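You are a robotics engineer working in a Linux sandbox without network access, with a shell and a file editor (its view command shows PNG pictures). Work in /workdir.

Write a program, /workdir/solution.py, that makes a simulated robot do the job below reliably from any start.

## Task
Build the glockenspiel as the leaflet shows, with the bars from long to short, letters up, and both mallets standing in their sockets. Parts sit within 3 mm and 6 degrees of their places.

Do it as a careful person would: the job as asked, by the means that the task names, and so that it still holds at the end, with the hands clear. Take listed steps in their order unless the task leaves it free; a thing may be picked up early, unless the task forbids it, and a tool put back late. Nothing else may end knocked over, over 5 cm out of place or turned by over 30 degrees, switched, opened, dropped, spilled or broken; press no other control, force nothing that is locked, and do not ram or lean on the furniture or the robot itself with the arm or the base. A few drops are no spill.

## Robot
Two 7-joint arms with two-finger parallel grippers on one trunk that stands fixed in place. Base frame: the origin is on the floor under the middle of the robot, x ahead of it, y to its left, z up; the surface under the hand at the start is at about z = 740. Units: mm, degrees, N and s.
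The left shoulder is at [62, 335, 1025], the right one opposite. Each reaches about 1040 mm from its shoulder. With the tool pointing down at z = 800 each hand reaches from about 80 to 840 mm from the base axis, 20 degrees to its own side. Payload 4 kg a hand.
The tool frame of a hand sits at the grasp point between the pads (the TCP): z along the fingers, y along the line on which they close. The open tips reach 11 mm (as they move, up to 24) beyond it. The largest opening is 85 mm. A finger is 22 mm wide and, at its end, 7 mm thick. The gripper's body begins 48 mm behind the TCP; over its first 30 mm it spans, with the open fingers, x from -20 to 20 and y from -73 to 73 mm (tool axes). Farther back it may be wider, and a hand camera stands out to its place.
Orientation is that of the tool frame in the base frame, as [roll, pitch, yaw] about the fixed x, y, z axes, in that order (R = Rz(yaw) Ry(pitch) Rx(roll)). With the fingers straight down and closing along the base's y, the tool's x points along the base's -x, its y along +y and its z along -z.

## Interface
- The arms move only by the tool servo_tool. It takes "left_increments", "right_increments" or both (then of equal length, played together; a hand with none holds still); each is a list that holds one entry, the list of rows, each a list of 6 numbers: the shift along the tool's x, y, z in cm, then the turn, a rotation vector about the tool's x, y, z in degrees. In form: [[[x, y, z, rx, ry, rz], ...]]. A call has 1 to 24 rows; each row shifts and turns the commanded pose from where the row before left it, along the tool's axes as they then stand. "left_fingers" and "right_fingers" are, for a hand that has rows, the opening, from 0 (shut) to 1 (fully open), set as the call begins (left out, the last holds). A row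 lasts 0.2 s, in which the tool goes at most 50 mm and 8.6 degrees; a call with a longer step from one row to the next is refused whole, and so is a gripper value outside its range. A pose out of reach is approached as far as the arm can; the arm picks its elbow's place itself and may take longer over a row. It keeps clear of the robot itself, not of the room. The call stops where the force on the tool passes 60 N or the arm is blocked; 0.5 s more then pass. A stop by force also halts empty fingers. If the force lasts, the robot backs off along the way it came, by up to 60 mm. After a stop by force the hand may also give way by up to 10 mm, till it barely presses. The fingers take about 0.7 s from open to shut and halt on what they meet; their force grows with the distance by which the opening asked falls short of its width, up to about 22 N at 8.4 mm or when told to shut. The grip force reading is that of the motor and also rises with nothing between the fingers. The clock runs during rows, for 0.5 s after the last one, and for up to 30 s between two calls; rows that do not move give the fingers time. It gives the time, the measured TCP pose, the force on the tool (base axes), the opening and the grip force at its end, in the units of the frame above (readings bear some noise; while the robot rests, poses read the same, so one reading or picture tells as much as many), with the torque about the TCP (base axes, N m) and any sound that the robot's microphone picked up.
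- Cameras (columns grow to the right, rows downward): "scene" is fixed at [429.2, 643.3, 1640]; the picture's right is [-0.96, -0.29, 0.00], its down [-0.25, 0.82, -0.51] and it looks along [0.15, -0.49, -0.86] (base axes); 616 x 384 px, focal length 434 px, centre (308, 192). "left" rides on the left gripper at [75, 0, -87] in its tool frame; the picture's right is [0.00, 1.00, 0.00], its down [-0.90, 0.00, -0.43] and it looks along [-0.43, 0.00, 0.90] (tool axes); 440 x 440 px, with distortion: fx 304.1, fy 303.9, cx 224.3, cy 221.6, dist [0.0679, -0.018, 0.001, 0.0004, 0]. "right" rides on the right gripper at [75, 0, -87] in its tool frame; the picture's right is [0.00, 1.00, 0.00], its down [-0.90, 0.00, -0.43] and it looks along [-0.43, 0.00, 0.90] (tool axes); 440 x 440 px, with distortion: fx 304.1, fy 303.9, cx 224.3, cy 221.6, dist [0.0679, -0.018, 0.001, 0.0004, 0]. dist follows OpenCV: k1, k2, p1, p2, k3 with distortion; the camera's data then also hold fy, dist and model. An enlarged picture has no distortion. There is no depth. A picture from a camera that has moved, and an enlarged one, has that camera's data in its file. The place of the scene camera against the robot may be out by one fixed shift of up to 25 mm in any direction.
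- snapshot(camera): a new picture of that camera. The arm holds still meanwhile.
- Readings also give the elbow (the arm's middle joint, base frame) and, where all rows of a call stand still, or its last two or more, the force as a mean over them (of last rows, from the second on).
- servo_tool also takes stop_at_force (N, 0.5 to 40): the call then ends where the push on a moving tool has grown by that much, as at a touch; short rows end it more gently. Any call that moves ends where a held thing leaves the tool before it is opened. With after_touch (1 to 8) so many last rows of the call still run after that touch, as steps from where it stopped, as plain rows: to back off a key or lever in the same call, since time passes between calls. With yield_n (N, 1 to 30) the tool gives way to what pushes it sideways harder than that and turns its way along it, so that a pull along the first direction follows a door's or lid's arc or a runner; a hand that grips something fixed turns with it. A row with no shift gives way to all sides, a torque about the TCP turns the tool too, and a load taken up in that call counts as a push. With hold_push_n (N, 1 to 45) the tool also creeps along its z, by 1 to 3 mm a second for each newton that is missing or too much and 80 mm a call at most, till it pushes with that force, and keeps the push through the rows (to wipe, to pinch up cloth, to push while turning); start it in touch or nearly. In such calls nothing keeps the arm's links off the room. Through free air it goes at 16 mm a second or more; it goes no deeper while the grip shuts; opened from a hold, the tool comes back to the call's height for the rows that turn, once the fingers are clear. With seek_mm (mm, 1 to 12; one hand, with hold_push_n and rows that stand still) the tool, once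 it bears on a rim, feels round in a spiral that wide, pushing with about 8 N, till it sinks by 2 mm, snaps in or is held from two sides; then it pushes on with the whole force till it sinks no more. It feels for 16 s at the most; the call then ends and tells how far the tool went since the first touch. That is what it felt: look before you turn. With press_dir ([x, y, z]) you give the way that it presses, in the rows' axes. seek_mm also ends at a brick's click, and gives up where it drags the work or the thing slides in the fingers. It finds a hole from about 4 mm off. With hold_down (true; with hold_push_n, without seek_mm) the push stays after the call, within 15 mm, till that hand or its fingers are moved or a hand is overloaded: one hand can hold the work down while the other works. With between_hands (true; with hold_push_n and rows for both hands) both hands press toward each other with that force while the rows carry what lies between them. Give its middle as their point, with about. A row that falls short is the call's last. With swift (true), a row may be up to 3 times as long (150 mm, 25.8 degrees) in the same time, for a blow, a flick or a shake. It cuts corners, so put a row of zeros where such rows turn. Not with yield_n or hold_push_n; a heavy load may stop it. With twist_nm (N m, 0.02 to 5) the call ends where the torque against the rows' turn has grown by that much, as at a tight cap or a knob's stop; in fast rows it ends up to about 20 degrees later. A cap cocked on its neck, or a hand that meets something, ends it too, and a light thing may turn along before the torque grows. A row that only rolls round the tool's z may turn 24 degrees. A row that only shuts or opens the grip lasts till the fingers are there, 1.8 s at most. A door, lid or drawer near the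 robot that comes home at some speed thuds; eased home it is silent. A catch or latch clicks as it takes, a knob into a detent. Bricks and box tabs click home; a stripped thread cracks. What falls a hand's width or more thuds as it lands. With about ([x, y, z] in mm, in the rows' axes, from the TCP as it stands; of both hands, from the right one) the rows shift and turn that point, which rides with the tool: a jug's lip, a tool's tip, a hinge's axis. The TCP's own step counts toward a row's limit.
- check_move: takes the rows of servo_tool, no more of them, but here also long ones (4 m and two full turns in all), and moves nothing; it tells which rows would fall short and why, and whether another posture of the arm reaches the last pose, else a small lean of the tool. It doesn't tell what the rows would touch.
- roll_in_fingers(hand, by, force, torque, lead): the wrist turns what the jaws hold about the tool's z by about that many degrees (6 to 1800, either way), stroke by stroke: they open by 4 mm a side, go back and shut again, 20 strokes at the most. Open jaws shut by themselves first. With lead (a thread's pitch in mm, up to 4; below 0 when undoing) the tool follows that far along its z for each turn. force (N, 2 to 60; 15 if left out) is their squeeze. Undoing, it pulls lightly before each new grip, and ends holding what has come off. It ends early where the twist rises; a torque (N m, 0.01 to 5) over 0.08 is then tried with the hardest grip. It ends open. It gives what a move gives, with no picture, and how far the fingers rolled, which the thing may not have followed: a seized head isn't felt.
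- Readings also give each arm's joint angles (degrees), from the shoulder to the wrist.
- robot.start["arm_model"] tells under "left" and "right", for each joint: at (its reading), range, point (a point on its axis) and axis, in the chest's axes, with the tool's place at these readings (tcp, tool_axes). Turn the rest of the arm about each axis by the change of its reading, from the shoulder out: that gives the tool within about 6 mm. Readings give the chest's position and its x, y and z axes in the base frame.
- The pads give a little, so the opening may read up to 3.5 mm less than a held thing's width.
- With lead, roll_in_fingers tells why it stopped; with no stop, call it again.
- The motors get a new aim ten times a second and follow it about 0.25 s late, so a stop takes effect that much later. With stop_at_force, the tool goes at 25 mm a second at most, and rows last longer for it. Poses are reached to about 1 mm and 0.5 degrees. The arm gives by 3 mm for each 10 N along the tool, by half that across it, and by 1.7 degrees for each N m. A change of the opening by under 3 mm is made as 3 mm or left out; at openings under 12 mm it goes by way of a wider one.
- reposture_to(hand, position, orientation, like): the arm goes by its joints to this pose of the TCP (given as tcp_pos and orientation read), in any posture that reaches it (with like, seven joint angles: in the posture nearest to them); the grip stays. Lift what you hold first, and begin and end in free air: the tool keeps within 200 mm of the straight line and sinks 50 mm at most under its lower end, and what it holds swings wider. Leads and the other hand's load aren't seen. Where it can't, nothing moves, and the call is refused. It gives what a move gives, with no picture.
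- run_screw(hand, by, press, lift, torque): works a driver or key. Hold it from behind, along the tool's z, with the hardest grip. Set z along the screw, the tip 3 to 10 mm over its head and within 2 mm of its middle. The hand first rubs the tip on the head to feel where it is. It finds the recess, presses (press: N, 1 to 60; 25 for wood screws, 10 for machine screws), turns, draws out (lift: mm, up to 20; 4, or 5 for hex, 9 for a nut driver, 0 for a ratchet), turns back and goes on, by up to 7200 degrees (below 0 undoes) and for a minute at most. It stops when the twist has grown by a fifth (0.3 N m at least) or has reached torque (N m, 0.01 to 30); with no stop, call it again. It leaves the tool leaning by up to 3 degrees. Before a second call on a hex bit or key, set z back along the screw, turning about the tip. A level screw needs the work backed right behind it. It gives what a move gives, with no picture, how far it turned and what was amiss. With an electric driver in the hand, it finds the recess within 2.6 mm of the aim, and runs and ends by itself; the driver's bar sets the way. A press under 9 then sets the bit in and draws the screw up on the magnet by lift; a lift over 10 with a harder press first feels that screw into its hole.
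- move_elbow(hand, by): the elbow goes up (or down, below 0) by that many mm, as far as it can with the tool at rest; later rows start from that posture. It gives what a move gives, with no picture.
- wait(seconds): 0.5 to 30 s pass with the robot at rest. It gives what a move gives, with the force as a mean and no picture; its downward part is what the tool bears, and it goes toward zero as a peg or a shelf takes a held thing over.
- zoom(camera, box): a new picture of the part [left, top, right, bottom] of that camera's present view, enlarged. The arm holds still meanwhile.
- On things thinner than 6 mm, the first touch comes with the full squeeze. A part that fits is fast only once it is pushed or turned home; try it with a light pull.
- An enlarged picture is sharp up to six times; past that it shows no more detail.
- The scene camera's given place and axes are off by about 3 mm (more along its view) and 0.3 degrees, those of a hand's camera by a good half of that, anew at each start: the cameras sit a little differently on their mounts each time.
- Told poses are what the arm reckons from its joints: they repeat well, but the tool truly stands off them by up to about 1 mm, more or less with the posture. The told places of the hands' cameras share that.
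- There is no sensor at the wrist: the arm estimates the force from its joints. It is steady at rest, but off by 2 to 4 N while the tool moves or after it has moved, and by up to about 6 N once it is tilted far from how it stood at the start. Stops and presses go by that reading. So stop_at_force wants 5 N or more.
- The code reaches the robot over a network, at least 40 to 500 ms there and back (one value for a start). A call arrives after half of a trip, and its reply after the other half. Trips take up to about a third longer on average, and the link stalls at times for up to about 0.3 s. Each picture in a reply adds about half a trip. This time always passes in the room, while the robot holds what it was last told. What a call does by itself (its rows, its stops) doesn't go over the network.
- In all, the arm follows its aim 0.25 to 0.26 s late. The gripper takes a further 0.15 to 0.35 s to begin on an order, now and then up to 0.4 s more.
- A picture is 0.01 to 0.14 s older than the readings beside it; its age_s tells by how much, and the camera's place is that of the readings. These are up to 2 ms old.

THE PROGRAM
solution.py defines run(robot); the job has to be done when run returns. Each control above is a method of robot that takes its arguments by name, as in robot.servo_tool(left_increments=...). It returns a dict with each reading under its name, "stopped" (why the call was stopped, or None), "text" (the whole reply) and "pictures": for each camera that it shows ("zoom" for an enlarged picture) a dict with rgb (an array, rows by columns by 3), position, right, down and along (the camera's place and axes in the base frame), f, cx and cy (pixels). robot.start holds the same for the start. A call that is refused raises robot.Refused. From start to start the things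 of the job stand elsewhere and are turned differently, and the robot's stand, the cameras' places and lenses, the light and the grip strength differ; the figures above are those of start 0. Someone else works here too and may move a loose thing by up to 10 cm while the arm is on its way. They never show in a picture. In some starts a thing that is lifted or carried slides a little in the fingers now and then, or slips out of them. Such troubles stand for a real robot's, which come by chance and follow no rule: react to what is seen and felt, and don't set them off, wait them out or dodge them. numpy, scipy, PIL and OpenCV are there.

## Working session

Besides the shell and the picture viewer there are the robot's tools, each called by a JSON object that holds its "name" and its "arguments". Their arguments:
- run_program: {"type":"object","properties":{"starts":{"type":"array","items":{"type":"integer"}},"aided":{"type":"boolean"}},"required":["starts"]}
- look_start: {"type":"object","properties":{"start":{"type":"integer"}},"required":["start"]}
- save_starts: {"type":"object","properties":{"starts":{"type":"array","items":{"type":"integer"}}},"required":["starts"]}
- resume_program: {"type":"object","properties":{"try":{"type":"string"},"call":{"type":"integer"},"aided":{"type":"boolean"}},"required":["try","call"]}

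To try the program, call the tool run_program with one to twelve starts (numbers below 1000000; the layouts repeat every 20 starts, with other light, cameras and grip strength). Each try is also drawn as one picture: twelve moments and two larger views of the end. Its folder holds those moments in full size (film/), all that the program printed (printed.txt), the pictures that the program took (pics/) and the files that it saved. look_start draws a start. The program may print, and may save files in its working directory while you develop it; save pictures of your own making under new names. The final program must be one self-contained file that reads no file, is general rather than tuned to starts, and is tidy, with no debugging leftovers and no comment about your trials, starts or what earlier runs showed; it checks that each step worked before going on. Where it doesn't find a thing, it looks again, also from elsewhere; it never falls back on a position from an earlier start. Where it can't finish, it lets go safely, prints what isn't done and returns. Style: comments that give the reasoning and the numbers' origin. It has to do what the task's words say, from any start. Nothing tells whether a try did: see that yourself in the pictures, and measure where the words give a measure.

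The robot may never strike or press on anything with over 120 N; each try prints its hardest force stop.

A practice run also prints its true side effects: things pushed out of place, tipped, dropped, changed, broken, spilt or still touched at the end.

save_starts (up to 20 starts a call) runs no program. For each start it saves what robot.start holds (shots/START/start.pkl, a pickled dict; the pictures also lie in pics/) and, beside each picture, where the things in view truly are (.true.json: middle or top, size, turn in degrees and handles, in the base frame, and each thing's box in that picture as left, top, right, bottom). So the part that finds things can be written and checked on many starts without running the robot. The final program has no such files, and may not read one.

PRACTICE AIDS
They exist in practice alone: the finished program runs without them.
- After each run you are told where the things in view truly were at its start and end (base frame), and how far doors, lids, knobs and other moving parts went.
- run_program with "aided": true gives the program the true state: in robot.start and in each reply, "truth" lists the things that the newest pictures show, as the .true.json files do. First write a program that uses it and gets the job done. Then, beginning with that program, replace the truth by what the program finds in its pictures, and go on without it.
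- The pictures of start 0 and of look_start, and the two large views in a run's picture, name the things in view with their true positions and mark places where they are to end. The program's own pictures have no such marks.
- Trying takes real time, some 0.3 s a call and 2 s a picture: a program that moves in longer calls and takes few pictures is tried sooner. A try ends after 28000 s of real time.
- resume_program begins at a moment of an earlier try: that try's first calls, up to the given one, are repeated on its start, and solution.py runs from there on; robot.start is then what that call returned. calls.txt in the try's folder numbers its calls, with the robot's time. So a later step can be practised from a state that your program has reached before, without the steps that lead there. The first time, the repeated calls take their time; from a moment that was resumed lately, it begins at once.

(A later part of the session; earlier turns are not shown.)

```bash
cd /workdir && ls && cat build.sh && wc -l src/*.py
```

```text
__pycache__
build.sh
pics
runs
shots
solution.py
src
start0
tmp
#!/bin/bash
# build.sh [dev [run call]]
cd /workdir; cat src/[1-9]_*.py > solution.py
[ "$1" = dev ] && cat src/debug.py >> solution.py
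[ -n "$2" ] && echo "RESUME = ('$(ls -d /workdir/runs/$(printf %03d $2)_*)', $3)" >> solution.py
python3 -m py_compile solution.py
  282 src/1_parts.py
  232 src/2_vision.py
  166 src/3_arm.py
  437 src/4_build.py
   81 src/debug.py
 1198 total
```

```bash
cd /workdir && cat src/1_parts.py src/2_vision.py
```

```text
"""Builds the glockenspiel in the leaflet's order: two pin rails, eleven bars, two mallets.

Every fit has about half a millimetre of play, less than the error of the cameras' mounts.  So
the hand that holds a part also looks at it and at its place in one picture: the errors are the
same for both and drop out of the short move that is left.

Units are mm, degrees and N.  A pose is a 4 x 4 matrix.  A part's x runs along its length, its y
across it, where the fingers close, and its z up.
"""
import cv2
import numpy as np
from scipy.spatial.transform import Rotation

TABLE = 740.0           # height of the table, from the robot's description
MAT, RIBS = 6.0, 14.0   # tops of the mats and of the ribs that the parts lie on, over the table

# The kit's sizes, measured in enlarged pictures taken from several sides.
PITCH = 24.5                                    # from pin to pin
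WALL_TOP, DOWEL_TOP, DOWEL_X = 30.5, 47.0, 141.6
SOCKETS, SOCKET_TOP, SOCKET_DEPTH = ((85.15, 77.5), (129.85, 77.5)), 38.0, 28.0
RAIL_TOP, FELT_TOP, PIN_TOP = 12.0, 13.9, 29.0  # over the rail's underside
BAR_WIDTH, BAR_THICK = 20.0, 4.0
NODE = 0.276                                    # a bar's holes lie this share of its length off its middle
HEAD_AT, HEAD_RADIUS, SHAFT_RADIUS = 165.0, 9.4, 3.0    # from the mallet's tip
SPREAD = NODE * 5 / PITCH                       # slope of a rail: each bar is 5 mm shorter than the last
RAIL_Y = NODE * 105                             # half the rails' distance under the middle bar

# Hue (degrees), its tolerance, and the ranges of saturation and brightness, once the table is white.
COLOURS = {
    'red': (1, 9, (.42, 1.1), (.1, 9)), 'orange': (26, 8, (.64, 1.1), (.2, 9)),
    'yellow': (49, 9, (.55, 1.1), (.2, 9)), 'green': (125, 22, (.33, 1.1), (.12, 9)),
    'teal': (184, 15, (.42, 1.1), (.12, 9)), 'blue': (222, 13, (.42, 1.1), (.12, 9)),
    'purple': (267, 20, (.33, 1.1), (.12, 9)), 'pale': (36, 14, (.13, .5), (.3, 9)),
    'brown': (15, 16, (.17, .75), (.08, .42)), 'dark': (0, 999, (-1, 2), (-1, .24)),
    'vivid': (0, 999, (.27, 1.1), (.1, 9)),
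}
# Mixes of red, green and blue that fall off outwards at an edge; all zero stands for any change.
WARM, DARK, LIGHT, ANY = (.7, 0, -.7), (-.58, -.58, -.58), (.58, .58, .58), (0, 0, 0)

# The letters, 5 cells wide and 7 high, to tell which way round a bar lies.
LETTERS = {
    'A': '..#.. .###. .#.#. .#.#. ##### ##.## #...#', 'B': '####. ##.## ##.## ####. ##.## ##.## ####.',
    'C': '.###. ##.## #.... #.... #.... ##.## .###.', 'D': '####. ##.## ##..# ##..# ##..# ##.## ####.',
    'E': '##### ##... ##... ##### ##... ##... #####', 'F': '##### ##... ##... ####. ##... ##... ##...',
    'G': '.###. ##..# #.... #..## #...# ##..# .####',
}


# ---------------------------------------------------------------- poses

def pose(x=0.0, y=0.0, z=0.0, yaw=0.0, pitch=0.0, roll=0.0):
    out = np.eye(4)
    out[:3, :3] = Rotation.from_euler('xyz', [roll, pitch, yaw], degrees=True).as_matrix()
    out[:3, 3] = x, y, z
    return out


def nudge(step):
    """The pose of a shift and a rotation vector, given as six numbers."""
    out = pose(*step[:3])
    out[:3, :3] = Rotation.from_rotvec(step[3:], degrees=True).as_matrix()
    return out


def offset(a, b):
    """The six numbers that nudge pose a onto pose b, in a's axes."""
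    d = np.linalg.inv(a) @ b
    return np.r_[d[:3, 3], Rotation.from_matrix(d[:3, :3]).as_rotvec(degrees=True)]


def apply(at, points):
    return np.asarray(points, float) @ at[:3, :3].T + at[:3, 3]


def raised(at, height):
    return pose(z=height) @ at


def heading(at):
    """Where x points on the table.  Taken from y, which stays level however far a hand leans."""
    level = np.cross(at[:3, 1], [0, 0, 1 if at[2, 2] > 0 else -1])
    return np.degrees(np.arctan2(level[1], level[0]))


def wrap(angle):
    return (angle + 180) % 360 - 180


def unit(v):
    v = np.asarray(v, float)
    return v / (np.linalg.norm(v, axis=-1, keepdims=True) + 1e-12)


# ---------------------------------------------------------------- shapes of the parts
# An outline is an array with a row per point: place, tangent, outward direction, colour mix.

def box(x, y, z, at=np.eye(4)):
    """A solid from its three spans, as (pose of its middle, half sizes)."""
    spans = np.array([x, y, z], float)
    return at @ pose(*spans.mean(1)), np.abs(spans[:, 1] - spans[:, 0]) / 2


def line(a, b, outward, mix, gap=3.0):
    a, b = np.array(a, float), np.array(b, float)
    n = max(2, int(np.linalg.norm(b - a) / gap))
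    points = a + (b - a) * ((np.arange(n) + .5) / n)[:, None]
    return np.hstack([points, np.tile(np.r_[unit(b - a), outward, mix], (n, 1))])


def arc(centre, radius, mix, n, start=(1, 0, 0), normal=(0, 0, 1), span=360):
    """Part of a circle, reaching equally far to both sides of the direction `start`."""
    u = unit(start)
    v = np.cross(unit(normal), u)
    a = np.radians(span * ((np.arange(n) + .5) / n - .5))[:, None]
    radial = np.cos(a) * u + np.sin(a) * v
    return np.hstack([np.array(centre) + radius * radial, np.cos(a) * v - np.sin(a) * u, radial, np.tile(mix, (n, 1))])


def rod(a, b, radius, eye, mix, gap=3.0):
    """The two flanks of a cylinder as the eye sees them."""
    a, b = np.array(a, float), np.array(b, float)
    side = unit(np.cross(b - a, eye - a))
    return np.vstack([line(a + s * radius * side, b + s * radius * side, s * side, mix, gap) for s in (1, -1)])


def slab(half_x, half_y, low, high, eye, mix, corner=1.0):
    """Rim of a plate.  Where the eye sees a side face, that face's lower edge is the rim."""
    rows = []
    for s in (1, -1):
        z = low if s * eye[1] > half_y else high
        rows.append(line((corner - half_x, s * half_y, z), (half_x - corner, s * half_y, z), (0, s, 0), mix))
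        z = low if s * eye[0] > half_x else high
        rows.append(line((s * half_x, corner - half_y, z), (s * half_x, half_y - corner, z), (s, 0, 0), mix, 1.0))
    return np.vstack(rows)


def moved(outline, at):
    turn = at[:3, :3].T
    return np.hstack([apply(at, outline[:, :3]), outline[:, 3:6] @ turn, outline[:, 6:9] @ turn, outline[:, 9:]])


def tint(colour):
    """The mix that measures how much of this colour a pixel has, whatever its grey."""
    rgb = cv2.cvtColor(np.float32([[[COLOURS[colour][0], 1, 1]]]), cv2.COLOR_HSV2RGB)[0, 0]
    return unit(rgb - rgb.mean())


class Shape:
    """solids: boxes that hide what is behind them.  patches: (colour, boxes), as seen from above."""
    solids = patches = holes = ()
    pinned = False

    def outline(self, eye):
        raise NotImplementedError

    def outline_at(self, at, eye, fitted=False):
        """Once a part is fitted, pins fill its holes and hide their rims."""
        rims = [] if fitted else [arc((x, 0, self.hole_top), self.hole_radius, self.hole_mix, 12) for x, _, _ in self.holes]
        return moved(np.vstack([self.outline(apply(np.linalg.inv(at), eye)), *rims]), at)

    def solids_at(self, at):
        return [(at @ middle, half) for middle, half in self.solids]


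class Bar(Shape):
    """Origin in the middle of the underside; x towards the top of the letter."""
    width, turns, rests = BAR_WIDTH, np.arange(0, 180, 3), (RIBS, 0, MAT)

    def __init__(self, index):
        self.index, self.length = index, 130 - 5 * index
        self.colour = ('red', 'orange', 'yellow', 'green', 'teal', 'blue', 'purple')[index % 7]
        self.letter = 'CDEFGAB'[index % 7]
        self.name = f'{self.length} mm {self.colour} bar'
        self.holes = np.array([(s * NODE * self.length, 0, 0) for s in (1, -1)])
        self.hole_top, self.hole_radius, self.hole_mix = BAR_THICK, 2.45, -tint(self.colour)
        self.solids = [box((-self.length / 2, self.length / 2), (-10, 10), (0, BAR_THICK))]
        self.patches = [(self.colour, self.solids)]
        # Its place on the frame, with the letter upright for a player who has the long bars on the left.
        self.seat = pose((index - 5) * PITCH, 0, WALL_TOP + FELT_TOP, yaw=90)

    def outline(self, eye):
        return slab(self.length / 2, BAR_WIDTH / 2, .3, BAR_THICK - .3, eye, tint(self.colour), corner=3)


class Rail(Shape):
    """Origin in the middle of the underside.  The two rails are alike, and so are their ends."""
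    name, width, turns, rests = 'pin rail', 13.8, np.arange(0, 180, 1.5), (RIBS, 0, MAT)
    pins, pinned = np.arange(-5, 6) * PITCH * np.hypot(1, SPREAD), True
    holes = np.array([(s * DOWEL_X * np.hypot(1, SPREAD), 0, 0) for s in (1, -1)])
    hole_top, hole_radius, hole_mix = RAIL_TOP, 3.25, DARK
    solids = [box((-152.5, 152.5), (-6.9, 6.9), (0, RAIL_TOP))]
    patches = [('red', [box((-134.8, 134.8), (-5, 5), (RAIL_TOP, FELT_TOP))])]
    seats = [pose(0, s * RAIL_Y, WALL_TOP, yaw=-s * np.degrees(np.arctan(SPREAD))) for s in (1, -1)]

    def pin_outlines(self, eye):
        rows = []
        for x in self.pins:
            away = np.array([x - eye[0], -eye[1], 0]) + 1e-6
            rows.append(arc((x, 0, PIN_TOP - 1.3), 1.9, DARK, 5, away, span=150))    # under the tip's chamfer
            rows.append(rod((x, 0, FELT_TOP), (x, 0, PIN_TOP - 2), 1.9, eye, DARK))
        return np.vstack(rows)

    def outline(self, eye):
        return np.vstack([slab(134.8, 5, RAIL_TOP, FELT_TOP, eye, tint('red')), self.pin_outlines(eye)])


class FallenRail(Shape):
    """A rail on its side, with the pins along y.  Origin under the middle of its wooden body."""
    width = 3.8         # it is taken by its middle pin
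    name, turns, rests, pinned = 'fallen pin rail', np.arange(0, 360, 1.5), (0, RIBS, MAT), True
    rail = pose(0, -RAIL_TOP / 2, Rail.width / 2, roll=-90)     # the upright rail's axes
    solids = Rail().solids_at(rail)
    patches = [('brown', solids), ('dark', [box((x - 2, x + 2), (9, 23), (5, 9)) for x in Rail.pins])]

    def outline(self, eye):
        body = slab(152.5, RAIL_TOP / 2, .3, Rail.width - .3, eye, WARM)
        pins = Rail().pin_outlines(apply(np.linalg.inv(self.rail), eye))
        return np.vstack([body[body[:, 7] < .5], moved(pins, self.rail)])     # the felt blurs the pins' side


class Mallet(Shape):
    """Origin on the shaft, at the grip; x towards the head."""
    name, width, turns = 'mallet', 2 * SHAFT_RADIUS, np.arange(0, 360, 2)
    rests = (RIBS + SHAFT_RADIUS, 7, MAT + 7)       # off its cradle, the head props the shaft up
    tip, head = np.array([-100.0, 0, 0]), np.array([HEAD_AT - 100, 0, 0])    # held near its balance point
    # The solids are inscribed in shaft and head, or they would hide the mallet's own outline.
    solids = [box((tip[0] + 4, head[0]), (-2, 2), (-2, 2)), box((head[0] - 5.4, head[0] + 5.4), (-5.4, 5.4), (-5.4, 5.4))]
    patches = [('pale', [box((tip[0], head[0] - 10), (-3, 3), (-1, 1))]),
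               ('red', [box((head[0] - 8, head[0] + 8), (-8, 8), (-1, 1))])]

    def outline(self, eye):
        sight = self.head - eye
        ball = arc(self.head, HEAD_RADIUS, tint('red'), 36, np.cross(sight, (0, 1, 0)), sight)
        end = self.tip + (.7, 0, 0)                 # the tip is rounded off
        far_side = np.cross((1, 0, 0), np.cross(eye - end, (1, 0, 0))) * np.sign(end[0] - eye[0])
        cap = arc(end, SHAFT_RADIUS - .2, ANY, 12, far_side, (1, 0, 0), span=110)
        cap[:, 6:9] = (-1, 0, 0)
        return np.vstack([ball, cap, rod(self.tip + (2, 0, 0), self.head - (12, 0, 0), SHAFT_RADIUS, eye, ANY)])


class Frame(Shape):
    """The frame and what has been put on it.  Origin on the table, under the middle bar; x towards
    the short bars, y towards the sockets."""
    name, turns, rests = 'frame', np.arange(0, 360, 3), (0,)

    def __init__(self):
        self.fitted = []        # (part, its pose on the frame)

    @property
    def solids(self):
        walls = [box((-152, 152), (-6.5 * s, 10.2 * s), (-WALL_TOP, -.5), seat) for s, seat in zip((1, -1), Rail.seats)]
        return walls + self.posts + [solid for part, at in self.fitted for solid in part.solids_at(at)]

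    @property
    def posts(self):
        return [box((x - 7, x + 7), (y - 7, y + 7), (SOCKET_TOP - 18, SOCKET_TOP - 1)) for x, y in SOCKETS]

    @property
    def patches(self):
        trough_and_plate = [box((-152, 152), (-28, 28), (0, 5)), box((74, 142), (28, 92), (0, 5))]
        return [('vivid', self.solids + trough_and_plate)]

    def outline(self, eye):
        rows = []
        for s, bare in ((1, len(self.fitted) < 1), (-1, len(self.fitted) < 2)):
            for end, out, mix in ((152.7, 1, WARM), (133, -1, LIGHT)):
                y = RAIL_Y - SPREAD * s * end - 8
                rows.append(line((s * end, -y, WALL_TOP - .2), (s * end, y, WALL_TOP - .2), (s * out, 0, 0), mix, 1.5))
            # The sockets' plate blurs a wall's outer edge, and a rail covers its inner one.
            for ends, y, out, mix in (((-151, 70 if s > 0 else 151), 10.7, 1, WARM), ((-131, 131), -7, -1, LIGHT))[:1 + bare]:
                a, b = ((x, s * (RAIL_Y - SPREAD * x + y), WALL_TOP - .2) for x in ends)
                rows.append(line(a, b, (0, s * out, 0), mix))
        for k, (x, y) in enumerate(SOCKETS):
            away = np.array([x - eye[0], y - eye[1], 0])
            rows.append(arc((x, y, SOCKET_TOP), 10.3, DARK, 18, away, span=190))
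            if k >= sum(isinstance(part, Mallet) for part, _ in self.fitted):
                rows.append(arc((x, y, SOCKET_TOP - .5), 3.7, DARK, 12))
        # Bars and mallets have play, which would blur a close measurement.
        kinds = (Rail, Bar) if eye[2] > 300 else Rail
        return np.vstack(rows + [part.outline_at(at, eye, fitted=True) for part, at in self.fitted if isinstance(part, kinds)])


# ---------------------------------------------------------------- seeing

def finger_reach(opening):
    """How far the finger tips stand beyond the TCP; they swing back on an arc as they open."""
    return float(np.interp(opening, [0, 20, 30, 43, 60, 85], [24.2, 24.0, 23.4, 22.2, 19.2, 11.0]))


def gripper_solids(tool, opening):
    """Pads, finger backs, links and palm, a little enlarged, for what they hide from the camera."""
    tip, gap = finger_reach(opening), opening / 2
    solids = [box((-21, 21), (-75, 75), (-78, -47), tool)]
    for s in (1, -1):
        solids += [box((-11.5, 11.5), (s * (gap + .3), s * (gap + 8)), (tip - 38, tip + .5), tool),
                   box((-9, 9), (s * (gap + 3), s * (gap + 18)), (tip - 50, tip - 6), tool),
                   box((-16, 16), (s * (gap / 2 + 3), s * (gap + 48)), (-48, tip - 42), tool)]
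    return solids


class Picture:
    """A hand camera's picture as a plain pinhole view, with the colour cast taken out."""

    def __init__(self, shot, white, blockers):
        self.f, self.centre = shot['f'], np.array([shot['cx'], shot['cy']], float)
        rgb = np.asarray(shot['rgb'])
        if shot.get('dist') is not None:
            lens = np.array([[self.f, 0, shot['cx']], [0, shot.get('fy', self.f), shot['cy']], [0, 0, 1]])
            ideal = lens.copy()
            ideal[1, 1] = self.f
            maps = cv2.initUndistortRectifyMap(lens, np.array(shot['dist']), None, ideal, rgb.shape[1::-1], cv2.CV_32F)
            rgb = cv2.remap(rgb, *maps, cv2.INTER_CUBIC)
        self.rgb = (rgb / (255 * white)).astype(np.float32)
        self.size = np.array(rgb.shape[1::-1])
        self.eye = np.array(shot['position'], float)
        self.axes = np.array([shot['right'], shot['down'], shot['along']], float)
        self.blockers = blockers
        self.stale = []         # places that this picture shows a part at, which has since gone
        self.hsv = cv2.cvtColor(cv2.GaussianBlur(self.rgb, (0, 0), .7), cv2.COLOR_RGB2HSV)

    def project(self, points):
        local = (points - self.eye) @ self.axes.T
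        return self.centre + self.f * local[..., :2] / np.maximum(local[..., 2:], 1)

    def sample(self, image, points):
        """The image's values at a 2-D array of points in space."""
        return cv2.remap(image, self.project(points).astype(np.float32), None, cv2.INTER_LINEAR)

    def likeness(self, colour):
        """For each pixel, from 0 to 1, how well it has this colour."""
        hue, spread, *ranges = COLOURS[colour]
        like = np.clip(2 - np.abs(wrap(self.hsv[..., 0] - hue)) / spread * 1.5, 0, 1)
        for channel, (low, high) in zip((1, 2), ranges):
            value = self.hsv[..., channel]
            like *= np.clip(np.minimum(value - low, high - value) / .08 + .5, 0, 1)
        return like.astype(np.float32)

    def shows(self, points, solids=()):
        """Which points lie inside the picture with none of the solids in the line of sight."""
        uv = self.project(points)
        clear = ((uv > 8) & (uv < self.size - 9)).all(1)
        start = points + 2 * unit(self.eye - points)    # off the surface that the point itself lies on
        for middle, half in [*self.blockers, *solids]:
            back = np.linalg.inv(middle)
            a = apply(back, start)
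            ray = apply(back, self.eye) - a + 1e-9
            near, far = np.sort([(-half - a) / ray, (half - a) / ray], axis=0)
            clear &= np.maximum(near.max(1), 0) > np.minimum(far.min(1), 1)
        return clear

    def edges(self, shape, at, solids):
        """Visible outline points: in the shape's axes, in the picture, their outward normals, their mixes."""
        outline = shape.outline_at(at, self.eye)
        outline = outline[self.shows(outline[:, :3], [*solids, *shape.solids_at(at)])]
        points = outline[:, :3]
        uv = self.project(points)
        normal = unit(self.project(points + .1 * outline[:, 3:6]) - uv)[:, ::-1] * (1, -1)
        normal *= np.sign(((self.project(points + .1 * outline[:, 6:9]) - uv) * normal).sum(1))[:, None]
        return apply(np.linalg.inv(at), points), uv, normal, outline[:, 9:]


def contrast(fall, mix):
    """Strength of an edge from the fall of red, green and blue across it."""
    return np.where(mix.any(-1), (fall * mix).sum(-1), .7 * np.linalg.norm(fall, axis=-1))


def search(picture, shape, count):
    """Rough poses (x, y, yaw): where the shape's colours fill its footprint and stop around it."""
    cell = 2.5
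    xs, ys = np.arange(120, 950, cell), np.arange(-680, 680, cell)      # all that the arms can reach
    layers = []
    for colour, boxes in shape.patches:
        z = TABLE + shape.rests[0] + np.mean([middle[2, 3] for middle, _ in boxes])
        grid = np.stack([*np.meshgrid(xs, ys), np.full((len(ys), len(xs)), z)], -1)
        layers.append(picture.sample(cv2.GaussianBlur(picture.likeness(colour), (0, 0), .8), grid))
    corners = np.array([(1, 1, 0), (1, -1, 0), (-1, -1, 0), (-1, 1, 0)])
    prints = [np.array([apply(middle, corners * half)[:, :2] for middle, half in boxes]) / cell
              for _, boxes in shape.patches]
    reach = int(max(np.linalg.norm(p, axis=2).max() for p in prints)) + 8
    best, best_turn = np.zeros_like(layers[0]), np.zeros_like(layers[0])
    for turn in shape.turns:
        score = 0
        for layer, quads in zip(layers, prints):
            inside = np.zeros((2 * reach + 1,) * 2, np.uint8)
            for quad in quads @ pose(yaw=turn)[:2, :2].T + reach:
                cv2.fillConvexPoly(inside, np.int32(np.round(quad * 16)), 1, shift=4)
            around = cv2.dilate(inside, np.ones((9, 9), np.uint8)) - cv2.dilate(inside, np.ones((3, 3), np.uint8))
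            score = score + cv2.filter2D(layer, -1, np.float32(inside / inside.sum() - around / around.sum()),
                                         borderType=cv2.BORDER_CONSTANT) / len(layers)
        best_turn[score > best] = turn
        best = np.maximum(best, score)
    found = []
    while len(found) < count and best.max() > .2:       # a fifth of a clean match is worth a closer look
        row, column = np.unravel_index(best.argmax(), best.shape)
        found.append(pose(xs[column], ys[row], TABLE + shape.rests[0], best_turn[row, column]))
        for quad in prints[0] @ found[-1][:2, :2].T + (column, row):    # the next one has to lie elsewhere
            cv2.fillConvexPoly(best, np.int32(quad), 0)
            cv2.polylines(best, [np.int32(quad)], True, 0, 7)
    return found


def align(picture, shape, at, ranges, solids=()):
    """Tries a grid of poses within +- ranges (six numbers); gives the one with most contrast on the outline."""
    points, uv, normal, mix = picture.edges(shape, at, solids)
    if len(points) < 10:
        return at
    keep = slice(None, None, len(points) // 200 + 1)
    points, uv, normal, mix = points[keep], uv[keep], normal[keep], mix[keep]
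    axes = []
    for k, span in enumerate(ranges):       # steps that move the outline by about two pixels
        speed = np.percentile(np.linalg.norm(picture.project(apply(at @ nudge(np.eye(6)[k]), points)) - uv, axis=1), 80)
        axes.append(np.linspace(-span, span, 2 * min(int(np.ceil(span * speed / 2)), 14) + 1))
    steps = np.stack(np.meshgrid(*axes), -1).reshape(-1, 6)
    turns = at[:3, :3] @ Rotation.from_rotvec(steps[:, 3:], degrees=True).as_matrix()
    tried = points @ turns.transpose(0, 2, 1) + apply(at, steps[:, :3])[:, None]
    uv = picture.project(tried).astype(np.float32)
    soft = cv2.GaussianBlur(picture.rgb, (0, 0), 1.3)
    inner, outer = (cv2.remap(soft, uv + np.float32(s * normal), None, cv2.INTER_LINEAR, borderMode=cv2.BORDER_REPLICATE)
                    for s in (-1.5, 1.5))
    score = np.tanh(np.maximum(contrast(inner - outer, mix), 0) / .08).mean(1)      # no strong edge outvotes the rest
    return at @ nudge(steps[score.argmax()])


def fit(picture, shape, at, doubts, solids=()):
    """Pulls the outline onto the nearest edges.  doubts: how far off each of the six numbers may be.
    Gives the pose and its quality: the share of the visible outline that then lies on an edge.  The long
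    sides alone would also match a part that is shifted or longer, so ends and holes are counted apart."""
    start, prior = at, 1 / np.maximum(doubts, 1e-3) ** 2
    soft = cv2.GaussianBlur(picture.rgb, (0, 0), .6)
    for window in (4, 3, 2.5, 2.5, 2.5):    # pixels searched to each side
        points, uv, normal, mix = picture.edges(shape, at, solids)
        if len(points) < 25:
            return start, 0.0
        ticks = np.arange(-window - 1, window + 1.01, .25)
        profile = cv2.remap(soft, np.float32(uv[:, None] + normal[:, None] * ticks[:, None]), None, cv2.INTER_CUBIC)
        strength, ticks = contrast(profile[:, :-8] - profile[:, 8:], mix[:, None]), ticks[4:-4]
        peak = strength.argmax(1)
        found = (strength.max(1) > .025) & (peak > 0) & (peak < len(ticks) - 1)     # stands out from the grain
        before, top, after = (strength[np.arange(len(peak)), np.clip(peak + k, 0, len(ticks) - 1)] for k in (-1, 0, 1))
        gaps = ticks[peak] + .125 * (after - before) / np.maximum(2 * top - before - after, 1e-6)
        slopes = np.transpose([((picture.project(apply(at @ nudge(step), points)) - uv) * normal).sum(1) / .01
                               for step in np.eye(6) * .01])
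        step = np.zeros(6)
        for _ in range(8):      # stray edges lose their weight; neighbours err together, so each counts as 1 pixel
            weights = found / (1 + ((gaps - slopes @ step) / (window / 5)) ** 2)
            step = np.linalg.solve(slopes.T * weights @ slopes + np.diag(prior),
                                   slopes.T * weights @ gaps - prior * offset(start, at))
        at = at @ nudge(step)
    play = .5 * np.hypot(slopes[:, 0], slopes[:, 1])        # half a millimetre, in pixels
    good = found & (np.abs(gaps - slopes @ step) < .5 + play)
    crosswise = np.abs(slopes[:, 0]) > np.abs(slopes[:, 1])
    return at, float(min(good[kind].sum() / max(kind.sum(), 8) for kind in (crosswise, ~crosswise)))


def refine(picture, shape, at, ranges, doubts, solids=()):
    """Grid search, then fit.  A row of pins also matches one pin farther on, so that is tried too."""
    shifts = (0, PITCH, -PITCH) if shape.pinned else (0,)
    return max((fit(picture, shape, align(picture, shape, at @ pose(x), ranges, solids), doubts, solids) for x in shifts),
               key=lambda found: found[1])


def filled(picture, shape, at, solids=()):
    """The share of the shape's visible top that has its main colour, in its worst third."""
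    colour, boxes = shape.patches[0]
    spots = np.stack(np.meshgrid(np.linspace(-.9, .9, 15), (-.5, .5), 1, indexing='ij'), -1).reshape(-1, 3)
    points = np.vstack([apply(at @ middle, spots * half) for middle, half in boxes])
    points = points[picture.shows(points, solids)]
    if len(points) < 6:
        return 0.0
    like = picture.sample(picture.likeness(colour), points[None])[0]
    return float(min(third.mean() for third in np.array_split(like, 3)))


def letter_side(picture, bar, at):
    """+1 or -1: whether the top of the bar's letter points along x or against it.  0: no letter shows."""
    up, left = np.meshgrid(np.arange(11, -11, -.25), np.arange(8, -8, -.25), indexing='ij')
    patch = picture.sample(picture.rgb, apply(at, np.stack([up, left, np.full_like(up, BAR_THICK)], -1)))
    whiteness = patch.min(2) / (patch.max(2) + .02)
    ink = whiteness > (np.percentile(whiteness, 25) + .9) / 2       # halfway from the bar's colour to white
    if ink.mean() < .04:        # the thinnest letter covers a tenth of this patch
        return 0
    rows, columns = (np.flatnonzero(ink.sum(axis) > 2) for axis in (1, 0))
    cells = cv2.resize(np.float32(ink[rows[0]:rows[-1] + 1, columns[0]:columns[-1] + 1]), (5, 7), interpolation=cv2.INTER_AREA)
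    letter = np.array([[cell == '#' for cell in row] for row in LETTERS[bar.letter].split()])
    return 1 if (cells * letter).sum() >= (cells[::-1, ::-1] * letter).sum() else -1


def locate(picture, shape, count=3):
    """All the poses at which this picture shows the shape lying, as (quality, pose), best first."""
    found = []
    for rough in search(picture, shape, count):
        tries = []
        for rest in shape.rests:        # on the same line of sight, at each height that it may lie at
            at = rough.copy()
            at[:3, 3] += (rest - shape.rests[0]) * (picture.eye - at[:3, 3]) / (picture.eye[2] - at[2, 3])
            wide = isinstance(shape, Frame)     # its tall walls blur the footprint
            tries.append(refine(picture, shape, at, (20, 20, 0, 0, 0, 6) if wide else (14, 6, 0, 0, 0, 3), (5, 5, 3, 0, 0, 3)))
            if tries[-1][1] > .85:
                break
        at, quality = max(tries, key=lambda t: t[1])
        if quality > .6 and filled(picture, shape, at) > .4:
            in_view = picture.shows(shape.outline_at(at, picture.eye)[:, :3]).mean()
            found.append((quality * (1 + in_view) / 2, at))     # what is partly hidden may be something else
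    return sorted(found, key=lambda t: -t[0])


def white_point(rgb):
    """The camera's colour cast, from the white table that fills the brighter part of a wide view."""
    pixels = np.asarray(rgb, float).reshape(-1, 3)
    level = pixels.min(1)
    white = np.median(pixels[(level >= np.percentile(level, 75)) & (level <= np.percentile(level, 95))], axis=0)
    return white / white.mean()
```

```bash
cd /workdir && cat src/3_arm.py src/debug.py
```

```text
# ---------------------------------------------------------------- moving

class Setback(Exception):
    """A step did not work; the part is looked for and tried again."""


class Arm:
    CAMERA = np.array([75, 0, -87])     # in the tool's axes, from the robot's description
    # Balls (x, y, z, radius) in the tool's axes that stand for knuckles, body, camera and wrist.
    BULK = np.array([(0, 35, -45, 24), (0, -35, -45, 24), (0, 0, -90, 42), (80, 0, -95, 30),
                     (50, 0, -190, 40), (0, 0, -200, 50), (0, 0, -310, 55)])

    def __init__(self, robot, side):
        self.robot, self.side = robot, side
        model = robot.start['arm_model'][side]
        self.sense = np.sign(model['axis'][6][2])       # the arms are mirror images; the hands point down
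        self.read(robot.start)
        self.aim = self.tool            # the commanded pose, from which the rows of each call go on
        joints = np.array([*model['point'], model['tcp']])
        self.shoulder = robot.start['chest position'] + joints[1] @ robot.start['chest axes']
        self.upper, self.fore, self.hand = np.linalg.norm(np.diff(joints[[1, 3, 5, 7]], axis=0), axis=1)
        self.white = white_point(robot.start['pictures'][side]['rgb'])
        self.mount = np.zeros(3)        # how far the camera is known to sit off its told place, in tool axes
        self.load = None                # (part, its pose in the tool's axes) while one is held

    def read(self, reply):
        roll, pitch, yaw = reply[f'{self.side}_orientation']
        self.tool = pose(*reply[f'{self.side}_tcp_pos'], yaw, pitch, roll)
        self.opening = reply[f'{self.side}_width']
        self.bent_back = reply[f'{self.side}_joint angles'][1] < 0     # in this posture the shoulder soon runs out of turn
        self.last_joint = self.sense * reply[f'{self.side}_joint angles'][6]

    def picture(self, shot):
        shot = dict(shot, position=shot['position'] + self.tool[:3, :3] @ self.mount)
        return Picture(shot, self.white, gripper_solids(self.tool, self.opening))

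    def look(self):
        reply = self.robot.snapshot(camera=self.side)
        if f'{self.side}_tcp_pos' in reply:
            self.read(reply)
        return self.picture(reply['pictures'][self.side])

    def wrist(self, tool):
        return apply(tool, (0, 0, -self.hand)) - self.shoulder

    def bearing(self, tool):
        x, y, _ = self.wrist(tool)
        return np.degrees(np.arctan2(y, x))

    def twist(self, tool, near=0.0):
        """About what the last joint reads at this pose: the hand's heading against the arm's."""
        return near + wrap(heading(tool) - self.bearing(tool) - near)

    def strain(self, tool):
        """How awkward a pose is with the elbow up: 0 is easy, infinite is out of reach."""
        wrist = self.wrist(tool)
        span = np.linalg.norm(wrist)
        spare = self.upper + self.fore - span
        if spare < 14 or span < 255:        # the elbow bends from 2 to 145 degrees; this leaves a margin
            return np.inf
        out = wrist / span
        along = (self.upper ** 2 - self.fore ** 2 + span ** 2) / (2 * span)
        elbow = along * out + np.sqrt(self.upper ** 2 - along ** 2) * unit((0, 0, 1) - out[2] * out)
        forearm = unit(wrist - elbow)
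        bend = np.degrees(np.arccos(forearm @ tool[:3, 2]))
        roll = np.degrees(np.arccos(np.clip(unit(np.cross(forearm, tool[:3, 2])) @ unit(np.cross((0, 0, 1), out)), -1, 1)))
        if bend > 110 or roll > 115:        # the wrist bends up to 117; more roll means passing its dead centre
            return np.inf
        # Near these limits the arm follows less exactly, or has to swing its elbow aside.
        return (max(0, 45 - spare) / 10 + max(0, 310 - span) / 30 + max(0, 30 - bend) / 10 + max(0, roll - 70) / 20
                + max(0, abs(self.twist(tool)) - 135) / 15)

    def way(self, a, b, stride, wound):
        """Evenly spaced poses from a to b, turning the way round that keeps the last joint in range."""
        wound = self.twist(a, wound)
        target = self.twist(b, wound)
        if abs(target) > max(190, abs(wound) + 5):      # the joint ends at 175, and the elbow's swing adds some 20
            target = wrap(target)
        swing = target - wound + wrap(self.bearing(b) - self.bearing(a))
        rest = offset(pose(yaw=swing) @ a, b)[3:]
        count = int(max(np.linalg.norm(b[:3, 3] - a[:3, 3]) / stride, (abs(swing) + np.linalg.norm(rest)) / 8)) + 1
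        poses = []
        for t in np.arange(1, count + 1) / count:
            poses.append(pose(yaw=swing * t) @ a @ nudge(np.r_[0, 0, 0, rest * t]))
            poses[-1][:3, 3] = a[:3, 3] + t * (b[:3, 3] - a[:3, 3])
        return poses, target

    def servo(self, poses, opening=None, **options):
        """One call through these poses.  Gives why it stopped, or None."""
        rows = [(offset(a, b) / (10, 10, 10, 1, 1, 1)).tolist() for a, b in zip([self.aim, *poses], poses)]
        options[f'{self.side}_increments'] = [rows]
        if opening is not None:
            options[f'{self.side}_fingers'] = float(np.clip(opening / 85, 0, 1))
        reply = self.robot.servo_tool(**options)
        self.read(reply)
        aim, lag = poses[-1], offset(poses[-1], self.tool)
        if reply['stopped'] or np.linalg.norm(lag[:3]) > 4 or np.linalg.norm(lag[3:]) > 2:
            # The robot takes its command back to where the tool got to on the way.
            nearest = min([self.aim, *poses], key=lambda p: np.linalg.norm(offset(p, self.tool) * (1, 1, 1, 5, 5, 5)))
            aim = nearest if np.linalg.norm(offset(nearest, self.tool)[3:]) < .6 else self.tool
            aim = aim.copy()
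            aim[:3, 3] = self.tool[:3, 3]
        self.aim = aim
        return reply['stopped']

    def move(self, *goals, opening=None):
        """Through free air, by way of each goal."""
        poses, wound = [self.aim], self.last_joint
        for goal in goals:
            more, wound = self.way(poses[-1], goal, 32 if self.load else 45, wound)
            poses += more
        calls = -(-(len(poses) - 1) // 24)
        for rows in np.array_split(np.array(poses[1:]), calls):
            stopped = self.servo(list(rows), opening)
            self.check_load()
            if stopped or not np.allclose(self.aim, rows[-1]):
                raise Setback(f'the {self.side} arm fell short of a pose: {stopped or "out of reach"}')
        # After a stop the true command is known only to a millimetre; over many moves the readings tell it.
        self.aim = self.aim @ nudge(.2 * offset(self.aim, self.tool))

    def reposture(self, goal):
        """By the joints to this pose, into the plain posture with the elbow up."""
        like = [self.sense * self.bearing(goal), 10, 0, 100, 0, 70, self.sense * self.twist(goal)]
        angles = Rotation.from_matrix(goal[:3, :3]).as_euler('xyz', degrees=True)
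        try:
            self.read(self.robot.reposture_to(hand=self.side, position=goal[:3, 3].tolist(), orientation=angles.tolist(),
                                              like=[float(angle) for angle in like]))
        except self.robot.Refused:
            return
        self.aim = self.tool

    def follow(self, poses, force=7):
        """Slowly through these poses.  Tells whether something was touched first."""
        for first in range(0, len(poses), 24):
            if self.servo(poses[first:first + 24], stop_at_force=force):
                return True
        return False

    def feel(self, goal, stride, force=7):
        return self.follow(self.way(self.aim, goal, stride, self.last_joint)[0], force)

    def creep(self, goal, points):
        """Comes down the last 4 mm to the goal in short steps and steers out the joints' sticking (up to
        1 mm), so that the given points of the load stand true.  Gives the correction, in base axes."""
        wanted, trim = apply(goal, points), np.eye(4)
        middle, arms = pose(*wanted.mean(0)), (wanted - wanted.mean(0))[:, :2]
        for height in (4, 2, 0, 0, 0):
            if self.follow([trim @ raised(goal, height)]):
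                self.check_load()
                raise Setback('something is in the way')
            errors = (wanted - apply(self.tool, points))[:, :2]
            if height == 0 and np.linalg.norm(errors, axis=1).max() < .55:      # the joints slip in steps of twice that
                break
            turn = np.degrees((arms[:, 0] * errors[:, 1] - arms[:, 1] * errors[:, 0]).sum() / ((arms ** 2).sum() + 1))
            trim = middle @ pose(*.5 * errors.mean(0), 0, yaw=.5 * turn) @ np.linalg.inv(middle) @ trim
        return trim

    def grip(self, opening):
        self.servo([self.aim], opening)

    def check_load(self):
        if self.load and self.opening < self.load[0].width / 2:
            part, self.load = self.load[0], None
            raise Setback(f'the {part.name} slipped out of the fingers')




# ================= development hooks (not part of the final program)
import pickle as _pk, sys as _sys, traceback as _tb, builtins as _bi, time as _time
_L = open('log.txt', 'w'); _N = [0]; _ST = {'t': 0, 'calls': 0, 'truth': None}
def _log(*a):
    _bi.print('%5.0f' % _ST['t'], *a, file=_L, flush=True)
def print(*a):
    _log('PRINT', *a); _bi.print(*a)
def _desc(s): return (type(s).__name__, getattr(s, 'index', None), [(_desc(p), a) for p, a in getattr(s, 'fitted', [])])
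def _mk(d): return globals()[d[0]](*([d[1]] if d[1] is not None else []))
def _f(v): return '[' + ' '.join('%.2f' % x for x in v) + ']'
def _p(T): return '[%.1f %.1f %.1f|%.1f %.1f %.1f]' % (*T[:3, 3], *Rotation.from_matrix(T[:3, :3]).as_euler('xyz', degrees=True))
_look = Arm.look
def _look2(self):
    pic = _look(self); _N[0] += 1; pic.n = _N[0]
    d = dict(pic.__dict__); d['rgb'] = np.float16(d['rgb']); d.pop('hsv'); d['tool'] = self.tool; d['opening'] = self.opening
    _pk.dump(d, open('p%03d.pkl' % pic.n, 'wb')); _log('look', pic.n, self.side, _p(self.tool), self.opening)
    return pic
Arm.look = _look2
_fit = fit; _FITS = []
def fit(picture, shape, at, doubts, solids=()):
    out, q = _fit(picture, shape, at, doubts, solids); n = getattr(picture, 'n', 0); fr = _sys._getframe(1)
    while fr.f_code.co_name in ('refine', '<genexpr>', '<listcomp>'): fr = fr.f_back
    who = fr.f_code.co_name
    if who != 'locate' or q > .5: _log('  fit', n, who, shape.name, 'q=%.2f' % q, _p(out), 'moved', _f(offset(at, out)))
    _FITS.append((n, who, _desc(shape), at, out, q, list(solids), doubts))
    return out, q
_servo = Arm.servo
def _servo2(self, poses, opening=None, **o):
    s = _servo(self, poses, opening, **o); r = self._reply
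    _log('servo', _ST['calls'], _sys._getframe(1).f_code.co_name, self.side[0], len(poses), _p(self.tool), 'lag', _f(offset(poses[-1], self.tool)), 'w', self.opening,
         'F', r[self.side + '_contact_force'], 'q', [int(x) for x in r[self.side + '_joint angles']], 'ey', int(r[self.side + '_elbow'][1]), s or '', [l for l in r['text'].split('\n') if 'sound' in l or 'heard' in l] or '')
    return s
Arm.servo = _servo2
_read = Arm.read
def _read2(self, reply):
    self._reply = reply; _ST['t'] = reply.get('t', _ST['t']); _read(self, reply)
Arm.read = _read2
def _trace(name):
    f = getattr(Builder, name)
    def g(self, *a, **k):
        if name in ('put_on', 'insert'):
            _ST.setdefault('states', {})[_ST['calls']] = _pk.dumps(dict(frame_at=self.frame_at, fitted=[(_desc(p), x) for p, x in self.frame.fitted], back=self.back, active=self.active and self.active.side,
                arms=[dict(mount=m.mount, white=m.white, aim=m.aim, load=m.load and (_desc(m.load[0]), m.load[1])) for m in self.arms], start={k: v for k, v in _ST['start'].items() if k != 'pictures'}))
            _log('STATE', _ST['calls'], name)
        _log('>>', name, *[getattr(x, 'name', getattr(x, 'side', '')) for x in a]); r = f(self, *a, **k)
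        if name == 'see_load': _log('   held', _p(a[0].load[1]), 'mount', _f(a[0].mount))
        elif name == 'plan': _log('   plan', r[0], r[1] and r[1].side, r[1] and _p(r[2]))
        elif isinstance(r, (bool, np.bool_)): _log('<<', name, r)
        return r
    setattr(Builder, name, g)
for _n in ('put_on', 'inspect', 'put_down', 'stand_up', 'park', 'pick', 'insert', 'seated', 'see_load', 'plan', 'survey'): _trace(_n)
class _Count:
    def __init__(s, r): s.r = r; s.start = r.start; s.Refused = r.Refused
    def __getattr__(s, k):
        f = getattr(s.r, k)
        def g(**a):
            _ST['calls'] += 1; r = f(**a)
            if r.get('truth'): _ST['truth'] = r['truth']
            return r
        return g
_run = run
def run(robot):
    t0 = _time.time()
    robot = _Count(robot)
    if 'RESUME' in globals():
        S = _pk.loads(_pk.load(open(RESUME[0] + '/states.pkl', 'rb'))[RESUME[1]]); _ST['calls'] = RESUME[1]
        st = dict(S['start']); st.update(robot.wait(seconds=.5)); st['pictures'] = {h: robot.snapshot(camera=h)['pictures'][h] for h in ('left', 'right')}
        robot.start = st; init = Builder.__init__
        def init2(self, r):
            init(self, r); self.frame_at, self.back = S['frame_at'], S['back']; self.frame.fitted = [(_mk(d), x) for d, x in S['fitted']]
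            for m, d in zip(self.arms, S['arms']):
                m.mount, m.white, m.aim, m.load = d['mount'], d['white'], d['aim'], d['load'] and (_mk(d['load'][0]), d['load'][1])
                if m.side == S['active']: self.active = m
            self.sights = []
        Builder.__init__ = init2
    _ST['start'] = robot.start
    try: _run(robot)
    except Exception: _log(_tb.format_exc()); _bi.print(_tb.format_exc()[-150:])
    _pk.dump(_FITS, open('fits.pkl', 'wb')); _pk.dump(_ST.get('states'), open('states.pkl', 'wb')); _log('real', _time.time() - t0)
```

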